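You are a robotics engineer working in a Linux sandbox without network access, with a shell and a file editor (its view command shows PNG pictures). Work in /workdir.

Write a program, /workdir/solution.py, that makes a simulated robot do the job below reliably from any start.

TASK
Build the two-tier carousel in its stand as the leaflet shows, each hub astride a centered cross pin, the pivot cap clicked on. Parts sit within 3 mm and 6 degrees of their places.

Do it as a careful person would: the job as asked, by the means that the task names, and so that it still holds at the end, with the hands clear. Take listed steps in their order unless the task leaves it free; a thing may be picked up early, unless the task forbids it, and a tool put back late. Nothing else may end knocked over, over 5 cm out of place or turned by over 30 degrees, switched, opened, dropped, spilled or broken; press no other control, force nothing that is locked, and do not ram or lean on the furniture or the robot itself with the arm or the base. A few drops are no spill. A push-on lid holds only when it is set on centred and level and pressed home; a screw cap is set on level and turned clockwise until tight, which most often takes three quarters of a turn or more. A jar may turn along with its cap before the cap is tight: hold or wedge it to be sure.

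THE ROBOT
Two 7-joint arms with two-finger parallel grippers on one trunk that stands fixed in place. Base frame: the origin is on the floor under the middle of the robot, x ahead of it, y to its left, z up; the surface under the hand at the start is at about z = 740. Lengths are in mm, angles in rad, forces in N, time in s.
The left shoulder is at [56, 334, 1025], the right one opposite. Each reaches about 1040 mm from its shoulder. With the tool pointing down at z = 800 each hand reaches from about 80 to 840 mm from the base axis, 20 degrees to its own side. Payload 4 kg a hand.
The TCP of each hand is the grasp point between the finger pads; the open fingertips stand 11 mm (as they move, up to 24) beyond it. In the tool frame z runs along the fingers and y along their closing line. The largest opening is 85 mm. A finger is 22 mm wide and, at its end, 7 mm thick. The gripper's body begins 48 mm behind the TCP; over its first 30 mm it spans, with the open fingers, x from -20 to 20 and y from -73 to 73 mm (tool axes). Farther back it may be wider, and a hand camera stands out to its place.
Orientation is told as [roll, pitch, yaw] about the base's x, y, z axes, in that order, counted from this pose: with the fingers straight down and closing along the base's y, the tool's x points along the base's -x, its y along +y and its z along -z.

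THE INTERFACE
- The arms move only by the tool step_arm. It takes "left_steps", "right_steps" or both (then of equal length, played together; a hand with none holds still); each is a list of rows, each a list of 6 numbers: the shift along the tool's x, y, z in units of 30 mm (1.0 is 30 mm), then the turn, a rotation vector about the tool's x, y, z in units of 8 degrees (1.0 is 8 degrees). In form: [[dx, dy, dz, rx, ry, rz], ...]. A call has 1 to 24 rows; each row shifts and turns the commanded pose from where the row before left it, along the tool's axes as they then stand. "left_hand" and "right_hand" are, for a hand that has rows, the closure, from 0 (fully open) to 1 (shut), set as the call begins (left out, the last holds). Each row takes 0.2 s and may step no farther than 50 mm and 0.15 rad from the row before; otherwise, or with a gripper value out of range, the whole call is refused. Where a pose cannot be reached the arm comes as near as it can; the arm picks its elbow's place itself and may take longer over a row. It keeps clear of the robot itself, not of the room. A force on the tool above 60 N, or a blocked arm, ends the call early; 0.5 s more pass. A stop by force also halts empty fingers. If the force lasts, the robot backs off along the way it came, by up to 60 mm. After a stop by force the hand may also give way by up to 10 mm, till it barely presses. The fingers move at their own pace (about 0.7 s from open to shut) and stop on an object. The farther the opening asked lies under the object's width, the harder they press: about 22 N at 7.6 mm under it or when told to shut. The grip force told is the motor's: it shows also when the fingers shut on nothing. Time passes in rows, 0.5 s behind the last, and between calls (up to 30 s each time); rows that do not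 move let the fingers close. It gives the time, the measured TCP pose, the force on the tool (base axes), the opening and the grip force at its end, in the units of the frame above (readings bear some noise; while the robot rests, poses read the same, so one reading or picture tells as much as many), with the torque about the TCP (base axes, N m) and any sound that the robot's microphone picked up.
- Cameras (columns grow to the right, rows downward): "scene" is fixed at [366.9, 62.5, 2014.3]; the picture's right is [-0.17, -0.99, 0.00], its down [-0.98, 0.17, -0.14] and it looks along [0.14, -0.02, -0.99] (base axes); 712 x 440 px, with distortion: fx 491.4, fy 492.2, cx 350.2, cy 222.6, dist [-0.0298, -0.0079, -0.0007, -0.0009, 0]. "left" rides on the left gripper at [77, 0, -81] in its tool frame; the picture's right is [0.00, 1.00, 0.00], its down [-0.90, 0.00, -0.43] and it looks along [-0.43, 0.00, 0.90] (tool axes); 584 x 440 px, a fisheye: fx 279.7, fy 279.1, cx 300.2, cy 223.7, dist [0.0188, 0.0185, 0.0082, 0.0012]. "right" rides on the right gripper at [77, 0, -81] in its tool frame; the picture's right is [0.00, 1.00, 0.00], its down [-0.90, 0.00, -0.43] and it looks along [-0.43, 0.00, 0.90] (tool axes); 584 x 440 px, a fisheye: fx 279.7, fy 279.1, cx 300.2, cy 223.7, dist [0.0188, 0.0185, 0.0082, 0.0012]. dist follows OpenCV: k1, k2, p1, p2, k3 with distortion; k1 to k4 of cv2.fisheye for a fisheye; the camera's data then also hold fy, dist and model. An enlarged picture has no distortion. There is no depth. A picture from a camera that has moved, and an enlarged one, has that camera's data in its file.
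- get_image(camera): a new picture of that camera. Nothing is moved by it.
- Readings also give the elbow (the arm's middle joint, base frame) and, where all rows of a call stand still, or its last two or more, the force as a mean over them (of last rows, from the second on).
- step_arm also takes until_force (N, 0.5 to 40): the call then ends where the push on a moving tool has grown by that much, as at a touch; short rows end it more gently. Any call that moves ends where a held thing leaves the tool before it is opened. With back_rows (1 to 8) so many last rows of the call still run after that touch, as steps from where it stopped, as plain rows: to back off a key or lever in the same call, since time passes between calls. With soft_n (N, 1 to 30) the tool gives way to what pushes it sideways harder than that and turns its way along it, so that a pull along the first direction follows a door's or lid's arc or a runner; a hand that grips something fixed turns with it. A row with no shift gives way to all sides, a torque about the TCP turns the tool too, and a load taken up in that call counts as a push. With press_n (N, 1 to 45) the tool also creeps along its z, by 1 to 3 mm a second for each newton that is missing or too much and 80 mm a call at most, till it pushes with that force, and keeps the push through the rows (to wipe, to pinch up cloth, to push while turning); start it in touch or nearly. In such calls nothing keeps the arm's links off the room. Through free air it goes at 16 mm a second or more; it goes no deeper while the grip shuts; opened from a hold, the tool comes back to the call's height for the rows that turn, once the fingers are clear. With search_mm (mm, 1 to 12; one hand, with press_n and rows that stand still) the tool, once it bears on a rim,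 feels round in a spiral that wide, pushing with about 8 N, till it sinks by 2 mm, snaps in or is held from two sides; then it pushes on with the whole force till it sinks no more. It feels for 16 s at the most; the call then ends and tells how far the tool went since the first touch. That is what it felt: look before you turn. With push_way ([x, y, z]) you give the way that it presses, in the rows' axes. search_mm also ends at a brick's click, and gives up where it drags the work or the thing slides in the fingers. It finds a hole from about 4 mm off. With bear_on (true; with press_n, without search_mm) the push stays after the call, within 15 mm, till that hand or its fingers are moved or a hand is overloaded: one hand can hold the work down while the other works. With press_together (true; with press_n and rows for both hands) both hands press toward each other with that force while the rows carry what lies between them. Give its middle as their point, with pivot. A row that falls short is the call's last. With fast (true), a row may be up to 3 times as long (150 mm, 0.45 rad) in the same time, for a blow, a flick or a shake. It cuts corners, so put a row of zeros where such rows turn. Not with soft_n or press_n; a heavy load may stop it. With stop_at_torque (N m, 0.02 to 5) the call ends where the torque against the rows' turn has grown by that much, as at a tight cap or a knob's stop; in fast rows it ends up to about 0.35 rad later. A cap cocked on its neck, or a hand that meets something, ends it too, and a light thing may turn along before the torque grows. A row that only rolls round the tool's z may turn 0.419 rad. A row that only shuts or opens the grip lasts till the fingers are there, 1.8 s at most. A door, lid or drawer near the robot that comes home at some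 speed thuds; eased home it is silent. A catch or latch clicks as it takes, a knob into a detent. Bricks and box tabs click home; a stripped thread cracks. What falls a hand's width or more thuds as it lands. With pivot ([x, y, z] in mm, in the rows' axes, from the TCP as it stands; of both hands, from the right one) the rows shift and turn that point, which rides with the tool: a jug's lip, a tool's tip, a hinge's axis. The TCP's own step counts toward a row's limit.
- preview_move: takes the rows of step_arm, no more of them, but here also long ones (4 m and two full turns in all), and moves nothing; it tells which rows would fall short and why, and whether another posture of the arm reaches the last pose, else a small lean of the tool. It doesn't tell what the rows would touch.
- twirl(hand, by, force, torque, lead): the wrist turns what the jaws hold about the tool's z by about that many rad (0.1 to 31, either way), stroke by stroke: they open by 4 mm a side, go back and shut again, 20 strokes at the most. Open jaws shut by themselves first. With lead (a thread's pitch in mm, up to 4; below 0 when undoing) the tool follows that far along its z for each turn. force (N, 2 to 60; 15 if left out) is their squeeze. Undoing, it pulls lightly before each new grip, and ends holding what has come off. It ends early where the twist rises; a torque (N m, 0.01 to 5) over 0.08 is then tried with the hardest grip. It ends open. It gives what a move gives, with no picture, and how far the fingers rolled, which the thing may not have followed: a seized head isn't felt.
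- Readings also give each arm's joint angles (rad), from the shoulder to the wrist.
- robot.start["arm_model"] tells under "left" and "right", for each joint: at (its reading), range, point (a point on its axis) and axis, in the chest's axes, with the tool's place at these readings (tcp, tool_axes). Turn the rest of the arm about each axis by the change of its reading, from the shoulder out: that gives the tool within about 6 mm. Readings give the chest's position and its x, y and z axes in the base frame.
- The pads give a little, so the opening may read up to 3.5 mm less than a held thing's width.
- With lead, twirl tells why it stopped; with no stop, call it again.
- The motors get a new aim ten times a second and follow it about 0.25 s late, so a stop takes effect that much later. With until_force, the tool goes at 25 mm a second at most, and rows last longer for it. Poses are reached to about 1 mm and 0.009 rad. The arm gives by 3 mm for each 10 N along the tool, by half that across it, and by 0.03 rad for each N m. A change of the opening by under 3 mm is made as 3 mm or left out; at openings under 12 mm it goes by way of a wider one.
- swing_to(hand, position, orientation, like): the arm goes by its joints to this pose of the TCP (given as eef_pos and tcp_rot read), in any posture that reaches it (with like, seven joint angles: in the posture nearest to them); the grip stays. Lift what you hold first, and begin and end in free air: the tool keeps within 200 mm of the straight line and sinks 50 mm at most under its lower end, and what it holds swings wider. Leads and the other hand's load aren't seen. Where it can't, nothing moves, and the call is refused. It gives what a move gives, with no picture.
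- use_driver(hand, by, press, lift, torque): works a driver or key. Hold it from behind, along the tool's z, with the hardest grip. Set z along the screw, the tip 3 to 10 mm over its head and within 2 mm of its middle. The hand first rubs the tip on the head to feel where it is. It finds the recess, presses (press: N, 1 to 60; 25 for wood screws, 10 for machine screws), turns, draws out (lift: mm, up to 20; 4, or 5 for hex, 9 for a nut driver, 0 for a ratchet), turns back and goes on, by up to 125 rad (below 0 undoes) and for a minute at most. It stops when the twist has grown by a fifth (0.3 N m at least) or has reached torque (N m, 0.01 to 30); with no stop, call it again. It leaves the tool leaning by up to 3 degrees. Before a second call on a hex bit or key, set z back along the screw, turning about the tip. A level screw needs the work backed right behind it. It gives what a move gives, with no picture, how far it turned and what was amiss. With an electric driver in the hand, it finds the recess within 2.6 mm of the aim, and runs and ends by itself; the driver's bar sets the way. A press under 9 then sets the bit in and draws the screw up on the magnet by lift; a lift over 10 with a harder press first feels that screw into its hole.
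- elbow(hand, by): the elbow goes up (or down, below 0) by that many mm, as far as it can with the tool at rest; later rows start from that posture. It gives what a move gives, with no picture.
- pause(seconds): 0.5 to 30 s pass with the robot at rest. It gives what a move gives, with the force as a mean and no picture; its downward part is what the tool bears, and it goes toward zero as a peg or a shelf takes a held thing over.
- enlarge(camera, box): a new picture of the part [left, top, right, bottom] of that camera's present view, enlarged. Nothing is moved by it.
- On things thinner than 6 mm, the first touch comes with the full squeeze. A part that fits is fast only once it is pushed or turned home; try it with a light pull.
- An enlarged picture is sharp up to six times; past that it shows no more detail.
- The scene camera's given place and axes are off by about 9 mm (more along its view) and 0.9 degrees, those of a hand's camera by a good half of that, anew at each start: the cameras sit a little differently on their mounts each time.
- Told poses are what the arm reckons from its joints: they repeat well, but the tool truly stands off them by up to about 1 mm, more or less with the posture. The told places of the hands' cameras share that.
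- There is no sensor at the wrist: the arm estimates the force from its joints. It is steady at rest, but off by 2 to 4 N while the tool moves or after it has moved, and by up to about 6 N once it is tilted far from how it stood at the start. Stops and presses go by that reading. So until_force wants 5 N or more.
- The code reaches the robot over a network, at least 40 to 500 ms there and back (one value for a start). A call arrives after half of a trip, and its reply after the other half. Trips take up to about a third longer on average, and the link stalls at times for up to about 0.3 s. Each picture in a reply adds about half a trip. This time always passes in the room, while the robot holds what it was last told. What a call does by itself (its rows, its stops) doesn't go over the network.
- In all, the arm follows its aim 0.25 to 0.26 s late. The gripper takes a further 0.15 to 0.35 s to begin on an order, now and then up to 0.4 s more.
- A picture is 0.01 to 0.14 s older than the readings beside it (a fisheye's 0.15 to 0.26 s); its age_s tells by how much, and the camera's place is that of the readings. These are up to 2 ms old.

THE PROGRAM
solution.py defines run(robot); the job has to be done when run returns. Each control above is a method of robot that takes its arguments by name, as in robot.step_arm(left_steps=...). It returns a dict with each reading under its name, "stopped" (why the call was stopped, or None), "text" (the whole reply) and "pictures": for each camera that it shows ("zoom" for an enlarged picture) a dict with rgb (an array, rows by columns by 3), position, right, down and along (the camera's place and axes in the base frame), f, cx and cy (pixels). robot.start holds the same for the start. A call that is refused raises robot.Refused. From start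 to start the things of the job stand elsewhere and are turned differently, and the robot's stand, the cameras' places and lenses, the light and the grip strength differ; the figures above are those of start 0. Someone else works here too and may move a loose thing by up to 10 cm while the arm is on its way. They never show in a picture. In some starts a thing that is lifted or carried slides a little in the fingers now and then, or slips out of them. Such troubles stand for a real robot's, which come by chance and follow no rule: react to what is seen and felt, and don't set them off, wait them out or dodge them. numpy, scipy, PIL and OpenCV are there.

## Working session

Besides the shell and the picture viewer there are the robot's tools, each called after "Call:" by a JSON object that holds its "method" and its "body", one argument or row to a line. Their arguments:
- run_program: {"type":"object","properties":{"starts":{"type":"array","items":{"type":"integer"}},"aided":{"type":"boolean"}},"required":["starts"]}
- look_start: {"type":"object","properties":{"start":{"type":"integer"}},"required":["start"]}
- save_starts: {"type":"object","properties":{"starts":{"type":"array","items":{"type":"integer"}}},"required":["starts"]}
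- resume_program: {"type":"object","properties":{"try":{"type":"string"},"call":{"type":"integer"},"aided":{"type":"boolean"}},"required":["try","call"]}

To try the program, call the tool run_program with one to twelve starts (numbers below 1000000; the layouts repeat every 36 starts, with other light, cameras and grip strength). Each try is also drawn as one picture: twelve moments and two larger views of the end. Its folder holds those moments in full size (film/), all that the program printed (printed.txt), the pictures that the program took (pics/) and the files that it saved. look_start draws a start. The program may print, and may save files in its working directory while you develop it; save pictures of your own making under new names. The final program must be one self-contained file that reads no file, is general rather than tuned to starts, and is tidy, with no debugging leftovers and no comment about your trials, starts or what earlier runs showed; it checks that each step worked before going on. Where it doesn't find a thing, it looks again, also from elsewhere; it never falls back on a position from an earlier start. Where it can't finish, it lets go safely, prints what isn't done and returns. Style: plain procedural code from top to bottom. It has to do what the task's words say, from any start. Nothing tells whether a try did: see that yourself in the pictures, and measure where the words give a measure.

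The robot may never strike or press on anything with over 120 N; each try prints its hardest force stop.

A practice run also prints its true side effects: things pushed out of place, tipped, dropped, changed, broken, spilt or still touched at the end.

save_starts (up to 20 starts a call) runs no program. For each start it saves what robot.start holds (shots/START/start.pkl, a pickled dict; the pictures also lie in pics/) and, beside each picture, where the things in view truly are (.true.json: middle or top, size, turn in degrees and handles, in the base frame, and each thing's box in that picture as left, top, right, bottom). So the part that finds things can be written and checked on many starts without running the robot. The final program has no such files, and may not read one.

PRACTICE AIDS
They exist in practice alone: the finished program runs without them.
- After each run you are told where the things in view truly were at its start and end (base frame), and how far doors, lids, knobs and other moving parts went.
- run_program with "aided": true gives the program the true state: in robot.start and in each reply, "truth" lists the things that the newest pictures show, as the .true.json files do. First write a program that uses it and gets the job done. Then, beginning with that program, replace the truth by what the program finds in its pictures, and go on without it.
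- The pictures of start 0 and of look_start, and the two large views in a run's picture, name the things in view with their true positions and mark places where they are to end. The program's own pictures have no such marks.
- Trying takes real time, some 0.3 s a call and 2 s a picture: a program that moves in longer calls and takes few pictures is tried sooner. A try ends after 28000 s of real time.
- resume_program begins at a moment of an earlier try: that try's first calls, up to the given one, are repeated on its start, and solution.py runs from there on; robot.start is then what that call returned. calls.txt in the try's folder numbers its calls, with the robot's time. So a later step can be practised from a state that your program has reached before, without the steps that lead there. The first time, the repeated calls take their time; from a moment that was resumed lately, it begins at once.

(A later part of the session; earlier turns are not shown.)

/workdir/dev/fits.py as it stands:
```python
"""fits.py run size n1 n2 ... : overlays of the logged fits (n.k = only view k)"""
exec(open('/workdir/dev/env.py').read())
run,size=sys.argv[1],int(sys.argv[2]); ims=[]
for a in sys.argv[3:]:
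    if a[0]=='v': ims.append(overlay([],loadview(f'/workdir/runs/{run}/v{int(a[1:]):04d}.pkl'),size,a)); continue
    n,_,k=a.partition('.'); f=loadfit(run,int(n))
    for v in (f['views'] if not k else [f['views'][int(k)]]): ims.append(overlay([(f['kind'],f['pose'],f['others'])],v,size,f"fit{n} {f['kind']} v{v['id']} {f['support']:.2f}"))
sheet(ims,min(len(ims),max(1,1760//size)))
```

```bash
cd /workdir; cat runs/01[5-8]*/log.txt | grep -o -e "text: .*" -e "stopped in row.*" | grep -v "joints allow" | sed -E 's/[0-9.]+/N/g; s/(left|right)/H/g' | sort | uniq -c | cut -c1-260; grep -e REFOUND -e "^    pole" runs/018_start4/log.txt; grep -h "INHAND" runs/018_*/log.txt | awk '{s=$0; sub(/.*d=\[/,"",s); sub(/\].*/,"",s); n=split(s,a," "); if (a[1]^2+a[3]^2>2.5 || a[5]^2>2) print}' | cut -c1-110; python3 dev/fits.py 018_start9 580 54 53 56 52
```

```text
     24 stopped in row N (H hand): the force on the tool changed by as much as was asked; the commanded pose now lies on the row's line, as far along as the tool got 
      1 stopped in row N (H hand): the held thing H the tool; the commanded pose is now the measured one 
      7 text: H hand out of reach, approached as far as the arm can: row N (row N: joint N at its end (N is at the shoulder); short by N mm and N rad)
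      1 text: H hand out of reach, approached as far as the arm can: row N (row N: joint N, N at its end (N is at the shoulder); short by N mm and N rad)
    pole [ 822.1  -223.89  781.48] rpy [90.    0.02  2.32]
REFOUND [ 832.86 -461.22  781.44] rpy [  90.     -0.   -177.33]
REFOUND [ 822.03 -223.72  781.73] rpy [90.07  0.03  2.54]
REFOUND [ 831.09 -459.87  781.21] rpy [  89.94    0.01 -177.55]
   fit4 pole INHAND v[124] s=0.67 d=[ 0.09 -0.05  0.3   0.38  3.11 -2.05] [78.9   0.67 89.12] rpy [-134.63  -1
   fit4 pole INHAND v[127] s=0.57 d=[-0.11  0.3   0.17 -0.14  2.62 -0.  ] [79.35  0.03 89.43] rpy [-134.79  -1
   fit47 tray INHAND v[304] s=0.57 d=[-0.39  0.05  0.39 -0.22  3.81 -0.09] [15.52 -0.03 21.94] rpy [ 179.69  -
   fit51 tray INHAND v[326] s=0.58 d=[-0.06 -0.02  0.8   0.27 -2.82  0.07] [14.85  0.1  23.23] rpy [-179.85  -
   fit4 pole INHAND v[125] s=0.57 d=[-0.25  0.13 -1.63 -0.04  0.85  0.38] [ 70.75   0.06 100.35] rpy [-141.03 
   fit53 tray INHAND v[334] s=0.53 d=[-0.38 -0.1  -8.   -0.03 -0.59 -0.1 ] [19.92 -0.02 29.21] rpy [-138.83   
```

View /workdir/dev/m.png

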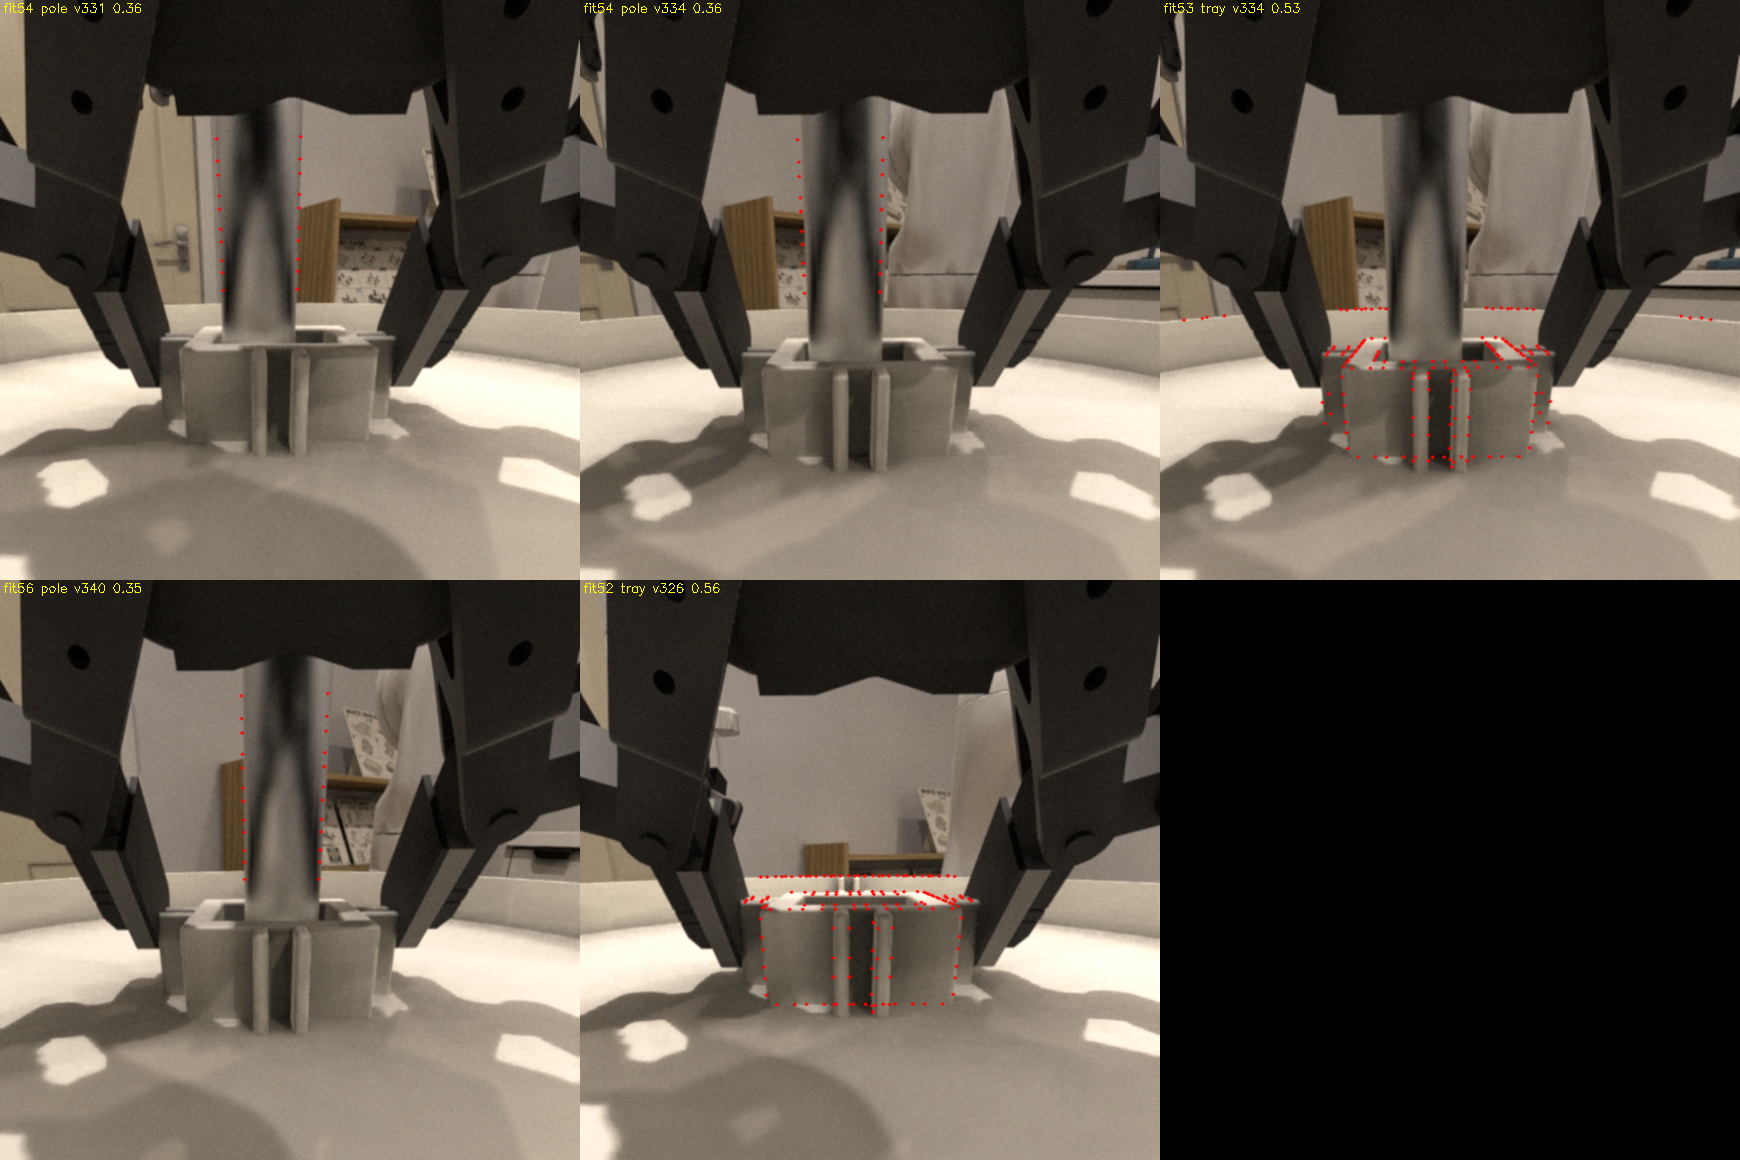

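```bash
cd /workdir && wc -l src/*.py dev/*.py && cat src/a_base.py src/b_vision.py
```

```text
  180 src/a_base.py
  141 src/b_vision.py
  279 src/c_arms.py
  204 src/d_find.py
  345 src/e_handle.py
    9 dev/build.py
   39 dev/cal.py
   50 dev/cal2.py
   19 dev/cal3.py
   26 dev/dims.py
   44 dev/dims2.py
   29 dev/dv.py
   46 dev/env.py
    8 dev/fits.py
   38 dev/ft.py
  107 dev/lib0.py
   55 dev/log.py
   17 dev/mont.py
    7 dev/r_a.py
   26 dev/r_b.py
   20 dev/r_dims.py
   15 dev/r_survey.py
    8 dev/r_x.py
    6 dev/t1.py
 1718 total
"""Builds the two-tier corner carousel as its leaflet shows.

Lengths are in mm and angles in rad. A pose is a 4 x 4 matrix in the base frame. Every part is
found with the hand cameras, which are calibrated first, by fitting a model of its edges.
"""
import math
from functools import lru_cache, reduce
from itertools import combinations, product

import cv2
import numpy as np
from numpy.linalg import inv, norm
from scipy.optimize import least_squares
from scipy.sparse.csgraph import dijkstra
from scipy.spatial import cKDTree
from scipy.spatial.transform import Rotation

# ---------------------------------------------------------------- poses

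QUARTER = math.pi / 2


def shift(x=0.0, y=0.0, z=0.0):
    pose = np.eye(4)
    pose[:3, 3] = x, y, z
    return pose


def turn(x=0.0, y=0.0, z=0.0):
    pose = np.eye(4)
    pose[:3, :3] = Rotation.from_rotvec([x, y, z]).as_matrix()
    return pose


def nudge(six):
    return shift(*six[:3]) @ turn(*six[3:])


def gap(a, b):
    """Shift and turn from pose a to pose b, in the axes of a."""
    d = inv(a) @ b
    return np.r_[d[:3, 3], Rotation.from_matrix(d[:3, :3]).as_rotvec()]


def carry(pose, points):
    return np.asarray(points, float) @ pose[:3, :3].T + pose[:3, 3]


def unit(v):
    return v / np.maximum(norm(v, axis=-1, keepdims=True), 1e-9)


def heading(pose):
    return math.atan2(pose[1, 0], pose[0, 0])


def lean(tilt):
    """The fingers point down and, by tilt, ahead along x; the camera trails behind them."""
    return turn(y=-tilt) @ np.diag([-1.0, 1.0, -1.0, 1.0])


# ---------------------------------------------------------------- the parts

TABLE_Z, FOAM_Z, SOCKET_Z = 740.0, 760.0, 796.0
FOOT, POLE_TOP, POLE_R, HOLES = 44.0, 279.0, 9.5, (39.0, 179.0)
HUB_SLOT, HUB_FLANGE, HUB_TOP, TRAY_FLOOR, TRAY_TOP, SLOT_R = 6.4, 16.5, 36.0, 3.8, 26.0, 79.4
PIN_HALF, CAP_BORE, CAP_TOP = 33.0, 14.0, 30.0
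SAMPLES = 7


def pieces(curve, length, size):
    """Cuts a curve, given over 0..1, into short runs of sample points."""
    count = max(1, round(length / size))
    return curve((np.arange(count)[:, None] + np.linspace(0.05, 0.95, SAMPLES)) / count)


def line(a, b, outward=(0, 0, 0), fillet=0.0, size=7.0):
    """A straight edge; a rounded one lies a little inside the sharp corner."""
    a, b, outward = np.array(a, float), np.array(b, float), unit(np.array(outward, float))
    trim = unit(b - a) * fillet
    a, b = a + trim - 0.414 * fillet * outward, b - trim - 0.414 * fillet * outward
    return [(run, outward, fillet) for run in pieces(lambda t: a + t[..., None] * (b - a), norm(b - a), size)]


def loop(curve, length, size):
    runs = pieces(lambda t: np.stack(np.broadcast_arrays(*curve(2 * math.pi * t)), -1), length, size)
    return [(run, np.zeros(3), 0.0) for run in runs]


def ring(radius, z, size=7.0):
    return loop(lambda a: (radius * np.cos(a), radius * np.sin(a), z), 6.3 * radius, min(size, 0.6 * radius))


def fourfold(edges):
    turns = [turn(z=k * QUARTER) for k in range(4)]
    return [(carry(t, run), carry(t, outward), fillet) for t in turns for run, outward, fillet in edges]


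def block(low, high, fillet, size=7.0):
    edges = []
    for axis in range(3):
        for first, second in ((0, 0), (0, 1), (1, 0), (1, 1)):
            side = np.roll([0.5, first, second], axis)
            a = np.where(side == 1, high, low).astype(float)
            b = np.where(side == 0, low, high).astype(float)
            edges += line(a, b, 2 * side - 1, fillet, size)
    return edges


def square_hole(half, z, fillet):
    return fourfold(line((half, -half, z), (half, half, z), (-1, 0, 1), fillet))


def cross_hole(z, side):
    return loop(lambda a: (side * np.sqrt(POLE_R ** 2 - (3.2 * np.cos(a)) ** 2), 3.2 * np.cos(a), z + 3.2 * np.sin(a)), 20, 1.7)


def solid(boxes=(), tubes=()):
    """A body of boxes (low corner, high corner) and of tubes round z (inner radius, outer radius, from, to)."""
    return dict(boxes=boxes, tubes=tubes, size=max(norm(np.abs(box).max(0)) for box in [*boxes, *[[t[1:]] for t in tubes]]))


def distance(shape, pose, points):
    """How far the points lie outside a body."""
    x, y, z = np.moveaxis(carry(inv(pose), points), -1, 0)
    radius = np.hypot(x, y)
    sides = [(a[0] - x, x - b[0], a[1] - y, y - b[1], a[2] - z, z - b[2]) for a, b in shape["boxes"]]
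    sides += [((inner or -outer) - radius, radius - outer, bottom - z, z - top) for inner, outer, bottom, top in shape["tubes"]]
    return reduce(np.minimum, [reduce(np.maximum, side) for side in sides])


def skin(shape, pitch):
    """Points all over a body."""
    def spaced(a, b):
        return np.linspace(a, b, math.ceil((b - a) / pitch) + 1)
    points = [(x, y, z) for a, b in shape["boxes"] for x, y, z in product(*map(spaced, a, b))
              if x in (a[0], b[0]) or y in (a[1], b[1]) or z in (a[2], b[2])]
    for inner, outer, bottom, top in shape["tubes"]:
        points += [(r * math.cos(s / r), r * math.sin(s / r), z)
                   for r in spaced(inner or outer, outer) for s in spaced(0, 6 * r) for z in spaced(bottom, top)]
    return np.array(points)


def model(edges, barrels=(), boxes=(), tubes=()):
    """A body with its edges. A barrel (radius, from, to) is a full tube that shows two side lines."""
    runs, outward, fillet = (np.array(column) for column in zip(*edges))
    shape = solid(boxes, [*tubes, *[(0, *barrel) for barrel in barrels]])
    return dict(shape, runs=runs, outward=outward, fillet=fillet, barrels=barrels, skin=skin(shape, 16))


SOCKET_BOX = ((-20, -20, -20), (20, 20, 0))
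FOOT_BOX = ((-6.7, -6.7, -FOOT), (6.7, 6.7, 0))
HUB_BOX = ((-15, -15, HUB_FLANGE), (15, 15, HUB_TOP))
BOSS_BOX = ((-22, -22, TRAY_FLOOR), (22, 22, TRAY_TOP))
PLATE_BOX = ((-56.5, -2.5, -25), (56.5, 2.5, 25))
RIB_BOXES = [((x, y - 1.65, TRAY_FLOOR), (x + 8.9, y + 1.65, TRAY_TOP)) for x in (22, 127.9) for y in (-4.27, 4.27)]
MODELS = {
    "socket": model(block(*SOCKET_BOX, 1.0) + square_hole(6.85, 0, 1.0), boxes=[SOCKET_BOX, ((-90, -90, -56), (90, 90, -20))]),
    "pole": model(block(*FOOT_BOX, 1.0) + ring(POLE_R, 0, 3) + ring(POLE_R - 1.5, POLE_TOP, 3) + ring(POLE_R, POLE_TOP - 1.5, 3)
                  + [e for z in HOLES for side in (-1, 1) for e in cross_hole(z, side)],
                  barrels=[(POLE_R, 0, POLE_TOP - 1.5)], boxes=[FOOT_BOX]),
    "pin": model(ring(2, -33) + ring(2, 33) + ring(3, -31) + ring(3, 31), barrels=[(3, -31, 31)]),
    "hub": model(block(*HUB_BOX, 1.0) + ring(9.75, HUB_TOP) + ring(28, HUB_FLANGE) + ring(28, HUB_SLOT),
                 barrels=[(28, HUB_SLOT, HUB_FLANGE)], boxes=[HUB_BOX]),
    "tray": model(block(*BOSS_BOX, 1.0) + square_hole(15.1, TRAY_TOP, 1.0) + ring(140.9, TRAY_TOP, 14) + ring(136.7, TRAY_TOP, 14)
                  + fourfold([e for box in RIB_BOXES for e in block(*box, 1.0, 9) if norm(e[0][-1] - e[0][0]) > 3]),
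                  boxes=[BOSS_BOX], tubes=[(136.7, 140.9, 0, TRAY_TOP), (15, 140, 0, TRAY_FLOOR)]),
    "partition": model(block(*PLATE_BOX, 1.0, 11) + 4 * [e for e in block(*PLATE_BOX, 1.0) if np.ptp(e[0][:, 1]) > 1], boxes=[PLATE_BOX]),
    "collar": model(ring(29, 0) + ring(29, 4) + ring(16, 4) + ring(16, 18) + ring(10.3, 18), barrels=[(29, 0, 4), (16, 4, 18)]),
    "cap": model(ring(13.5, 0) + ring(13.5, 18) + ring(4.5, 18) + ring(4.5, 29) + ring(3.5, 30),
                 barrels=[(13.5, 0, 18), (4.5, 18, 29)]),
}
FOCUS = dict(socket=((0, 0, -5), 45), pole=((0, 0, 15), 85), pin=((0, 0, 0), 48), hub=((0, 0, 18), 48), tray=((0, 0, 12), 65),
             partition=((0, 0, 10), 80), collar=((0, 0, 9), 45), cap=((0, 0, 15), 35))


def focus(kind, pose):
    """The middle and the radius of the ball that holds a part's telling features."""
    point, radius = FOCUS[kind]
    return carry(pose, point), radius


# ---------------------------------------------------------------- fitting a part to pictures

MOUNT = np.array([[0, -0.9028, -0.43, 77], [1, 0, 0, 0], [0, -0.43, 0.9028, -81], [0, 0, 0, 1]])
mount_error = {}


def camera_pose(view):
    return view["tool"] @ MOUNT @ nudge(mount_error[view["hand"]])


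def project(view, points):
    """Pixels of the points, and their depths."""
    local = carry(inv(camera_pose(view)), points)
    depth = np.maximum(local[..., 2], 1.0)
    return local[..., :2] / depth[..., None] * view["f"] + view["centre"], depth


def sample(image, pixels):
    pixels = pixels.astype(np.float32)
    return cv2.remap(image, pixels[..., 0], pixels[..., 1], cv2.INTER_LINEAR, borderMode=cv2.BORDER_REPLICATE)


def in_picture(view, pixels):
    return np.all((pixels > 2) & (pixels < np.array(view["image"].shape[1::-1]) - 3), axis=-1)


def fingertip(width):
    """How far the fingertips stand beyond the TCP."""
    return 24.3 - 13.3 * ((width - 6) / 79) ** 2


def gripper_shape(width):
    tip, half, span = fingertip(width), width / 2, 64 + width / 8.5
    finger = [((-11, half, tip - 6), (11, half + 7, tip)), ((-11, half, tip - 39), (11, half + 14, tip - 6)),
              ((-20, half + 2, -55), (20, half + 30, tip - 39))]
    mirrored = [((a[0], -b[1], a[2]), (b[0], -a[1], b[2])) for a, b in finger]
    return solid(finger + mirrored + [((-20, -span, -105), (13, span, -50))])


@lru_cache(None)
def hand_skin(width):
    behind = solid([((-53, -15, -117), (-29, 15, -79)), ((0, -48, -166), (76, 48, -128))], [(0, 38, -128, -95)])
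    camera = product(((62, -88), (73, -83), (84, -78), (90, -90), (96, -101), (75, -111)), (-13, 0, 13))
    return np.vstack([skin(gripper_shape(width), 15), skin(behind, 17), [(x, y, z) for (x, z), y in camera]])


def hidden(shape, pose, eye, points, margin):
    """Which of the points a body, grown by the margin, hides from the eye."""
    rays = points[..., None, :] + (eye - points)[..., None, :] * np.linspace(0.07, 0.92, 90)[:, None] ** 2
    return np.any(distance(shape, pose, rays) < margin, axis=-1)


def visible_edges(kind, pose, view, others):
    """Runs of edge points of a part that this view should show, in the base frame."""
    shape, eye = MODELS[kind], camera_pose(view)[:3, 3]
    local_eye = carry(inv(pose), eye)
    runs, outward = shape["runs"], shape["outward"]
    along, sight = unit(runs[:, -1] - runs[:, 0]), local_eye - runs[:, SAMPLES // 2]
    sight = unit(sight - along * np.sum(sight * along, 1, keepdims=True))
    facing = np.sum(outward * sight, 1, keepdims=True)
    rim = np.where(facing < 0.707, unit(outward - facing * sight) - outward, 0)
    runs = (runs + (shape["fillet"][:, None] * rim)[:, None])[facing[:, 0] > -0.7]
    for radius, bottom, top in shape["barrels"]:
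        half = math.acos(min(1.0, radius / max(norm(local_eye[:2]), 1e-6)))
        for angle in math.atan2(local_eye[1], local_eye[0]) + np.array([-half, half]):
            x, y = radius * math.cos(angle), radius * math.sin(angle)
            runs = np.concatenate([runs, [edge[0] for edge in line((x, y, bottom), (x, y, top))]])
    runs = carry(pose, runs)
    pixels, depth = project(view, runs)
    shown = norm(pixels[:, -1] - pixels[:, 0], axis=1) * depth[:, 0] / view["f"] / norm(runs[:, -1] - runs[:, 0], axis=1)
    runs = runs[np.all(in_picture(view, pixels), 1) & (shown > 0.2) & (runs[:, SAMPLES // 2, 2] > view["floor"])]
    blockers = [(shape, pose, -0.5), (gripper_shape(view["width"]), view["tool"], 0.6)]
    for blocker, where, margin in blockers + [(MODELS[name], where, 0.5) for name, where in [*others, *view["load"]]]:
        runs = runs[~np.any(hidden(blocker, where, eye, runs[:, [0, -1]], margin), 1)]
    return runs


def edge_candidates(view, runs, basis, reach):
    """For each run: how a nudge in the basis moves it across itself, and the clearest image edges beside it (mm)."""
    pixels, depth = project(view, runs)
    scale = view["f"] / depth[:, SAMPLES // 2]
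    across = unit(np.gradient(pixels, axis=1))[..., ::-1] * [1, -1]
    middle = carry(inv(basis), runs[:, SAMPLES // 2])
    jacobian = np.stack([np.sum((project(view, carry(basis @ nudge(step), middle))[0] - pixels[:, SAMPLES // 2])
                                * across[:, SAMPLES // 2], 1) for step in np.eye(6) * 1e-4], 1) / 1e-4 / scale[:, None]
    blur = max(1.1, np.median(scale) * max(0.15, reach / 30))
    pitch = blur / np.median(scale) / 1.5
    offsets = np.arange(-math.ceil(reach / pitch) - 2, math.ceil(reach / pitch) + 3) * pitch
    grid = pixels[:, :, None] + across[:, :, None] * (offsets * scale[:, None, None])[..., None]
    colour = sample(cv2.GaussianBlur(view["image"], (0, 0), blur), grid.reshape(-1, len(offsets), 2))
    slope = 3.75 * np.gradient(colour.reshape(*grid.shape[:3], 3), axis=2)
    contrast = np.sqrt(np.mean(slope.mean(1) ** 2, -1))
    clarity = contrast ** 2 / (contrast ** 2 + 0.7 * slope.var(1).mean(-1) + 0.04 ** 2)
    before, here, after = contrast[:, :-2], contrast[:, 1:-1], contrast[:, 2:]
    usable = (here > before) & (here >= after) & in_picture(view, grid[:, SAMPLES // 2, 1:-1])
    strength = np.where(usable, clarity[:, 1:-1] * (0.7 + 0.3 * here / (here + 0.15)), 0)
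    place = offsets[1:-1] + pitch * np.clip(0.5 * (before - after) / np.minimum(before - 2 * here + after, -1e-9), -0.5, 0.5)
    best = np.argsort(-strength, axis=1)[:, :6]
    return jacobian, np.take_along_axis(place, best, 1), np.take_along_axis(strength, best, 1)


def fit(kind, guess, views, spread, basis=None, others=()):
    """The pose of a part that best explains the views, and the share of its edges that are seen there.

    spread says how far the guess may be off along and about the axes of the basis, which is the part itself if none is given.
    """
    basis = guess if basis is None else basis
    spread, local, x = np.array(spread, float), inv(basis) @ guess, np.zeros(6)
    random = np.random.default_rng(0)
    finest = max(0.25, 0.6 * min(project(view, guess[:3, 3])[1] / view["f"] for view in views))
    start = float(np.clip(max(spread[:3].max(), 25 * spread[3:].max()) / 2, 2 * finest, 4.0))
    for stage, tolerance in enumerate(np.geomspace(start, finest, 4)):
        here = basis @ nudge(x)
        reach = max(1.5, 6 * tolerance)
        found = [(view, visible_edges(kind, here @ local, view, others)) for view in views]
        found = [edge_candidates(view, runs, here, reach) for view, runs in found if len(runs)]
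        if sum(len(f[0]) for f in found) < 6:
            return guess, 0.0
        jacobian, place, strength = (np.concatenate(column) for column in zip(*found))
        jacobian, start_at = jacobian * spread, x / spread

        def agreement(steps):
            miss = (steps @ jacobian.T)[..., None].astype(np.float32) - place.astype(np.float32)
            return strength * np.exp(-0.5 * (miss / tolerance) ** 2)

        def best_of(steps):
            return steps[np.argmax(agreement(steps).max(-1).sum(-1) - 0.3 * np.sum((start_at + steps) ** 2, -1))]

        step = best_of(np.vstack([np.zeros(6), random.normal(0, tolerance / start, (600 if stage == 0 else 150, 6))]))
        for direction in np.linalg.svd(jacobian, full_matrices=False)[2]:
            span = min(2.5, reach / max(np.abs(jacobian @ direction).max(), 1e-6))
            step = best_of(step + np.linspace(-span, span, 31)[:, None] * direction)
        for _ in range(8):
            match = agreement(step)
            weight = match.max(1) / (2 * tolerance) ** 2
            target = place[np.arange(len(place)), match.argmax(1)]
            step = np.linalg.solve(jacobian.T * weight @ jacobian + np.eye(6), jacobian.T @ (weight * target) - start_at)
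        x = gap(basis, here @ nudge(step * spread))
    return basis @ nudge(x) @ local, float(np.mean(agreement(step).max(1)))
```

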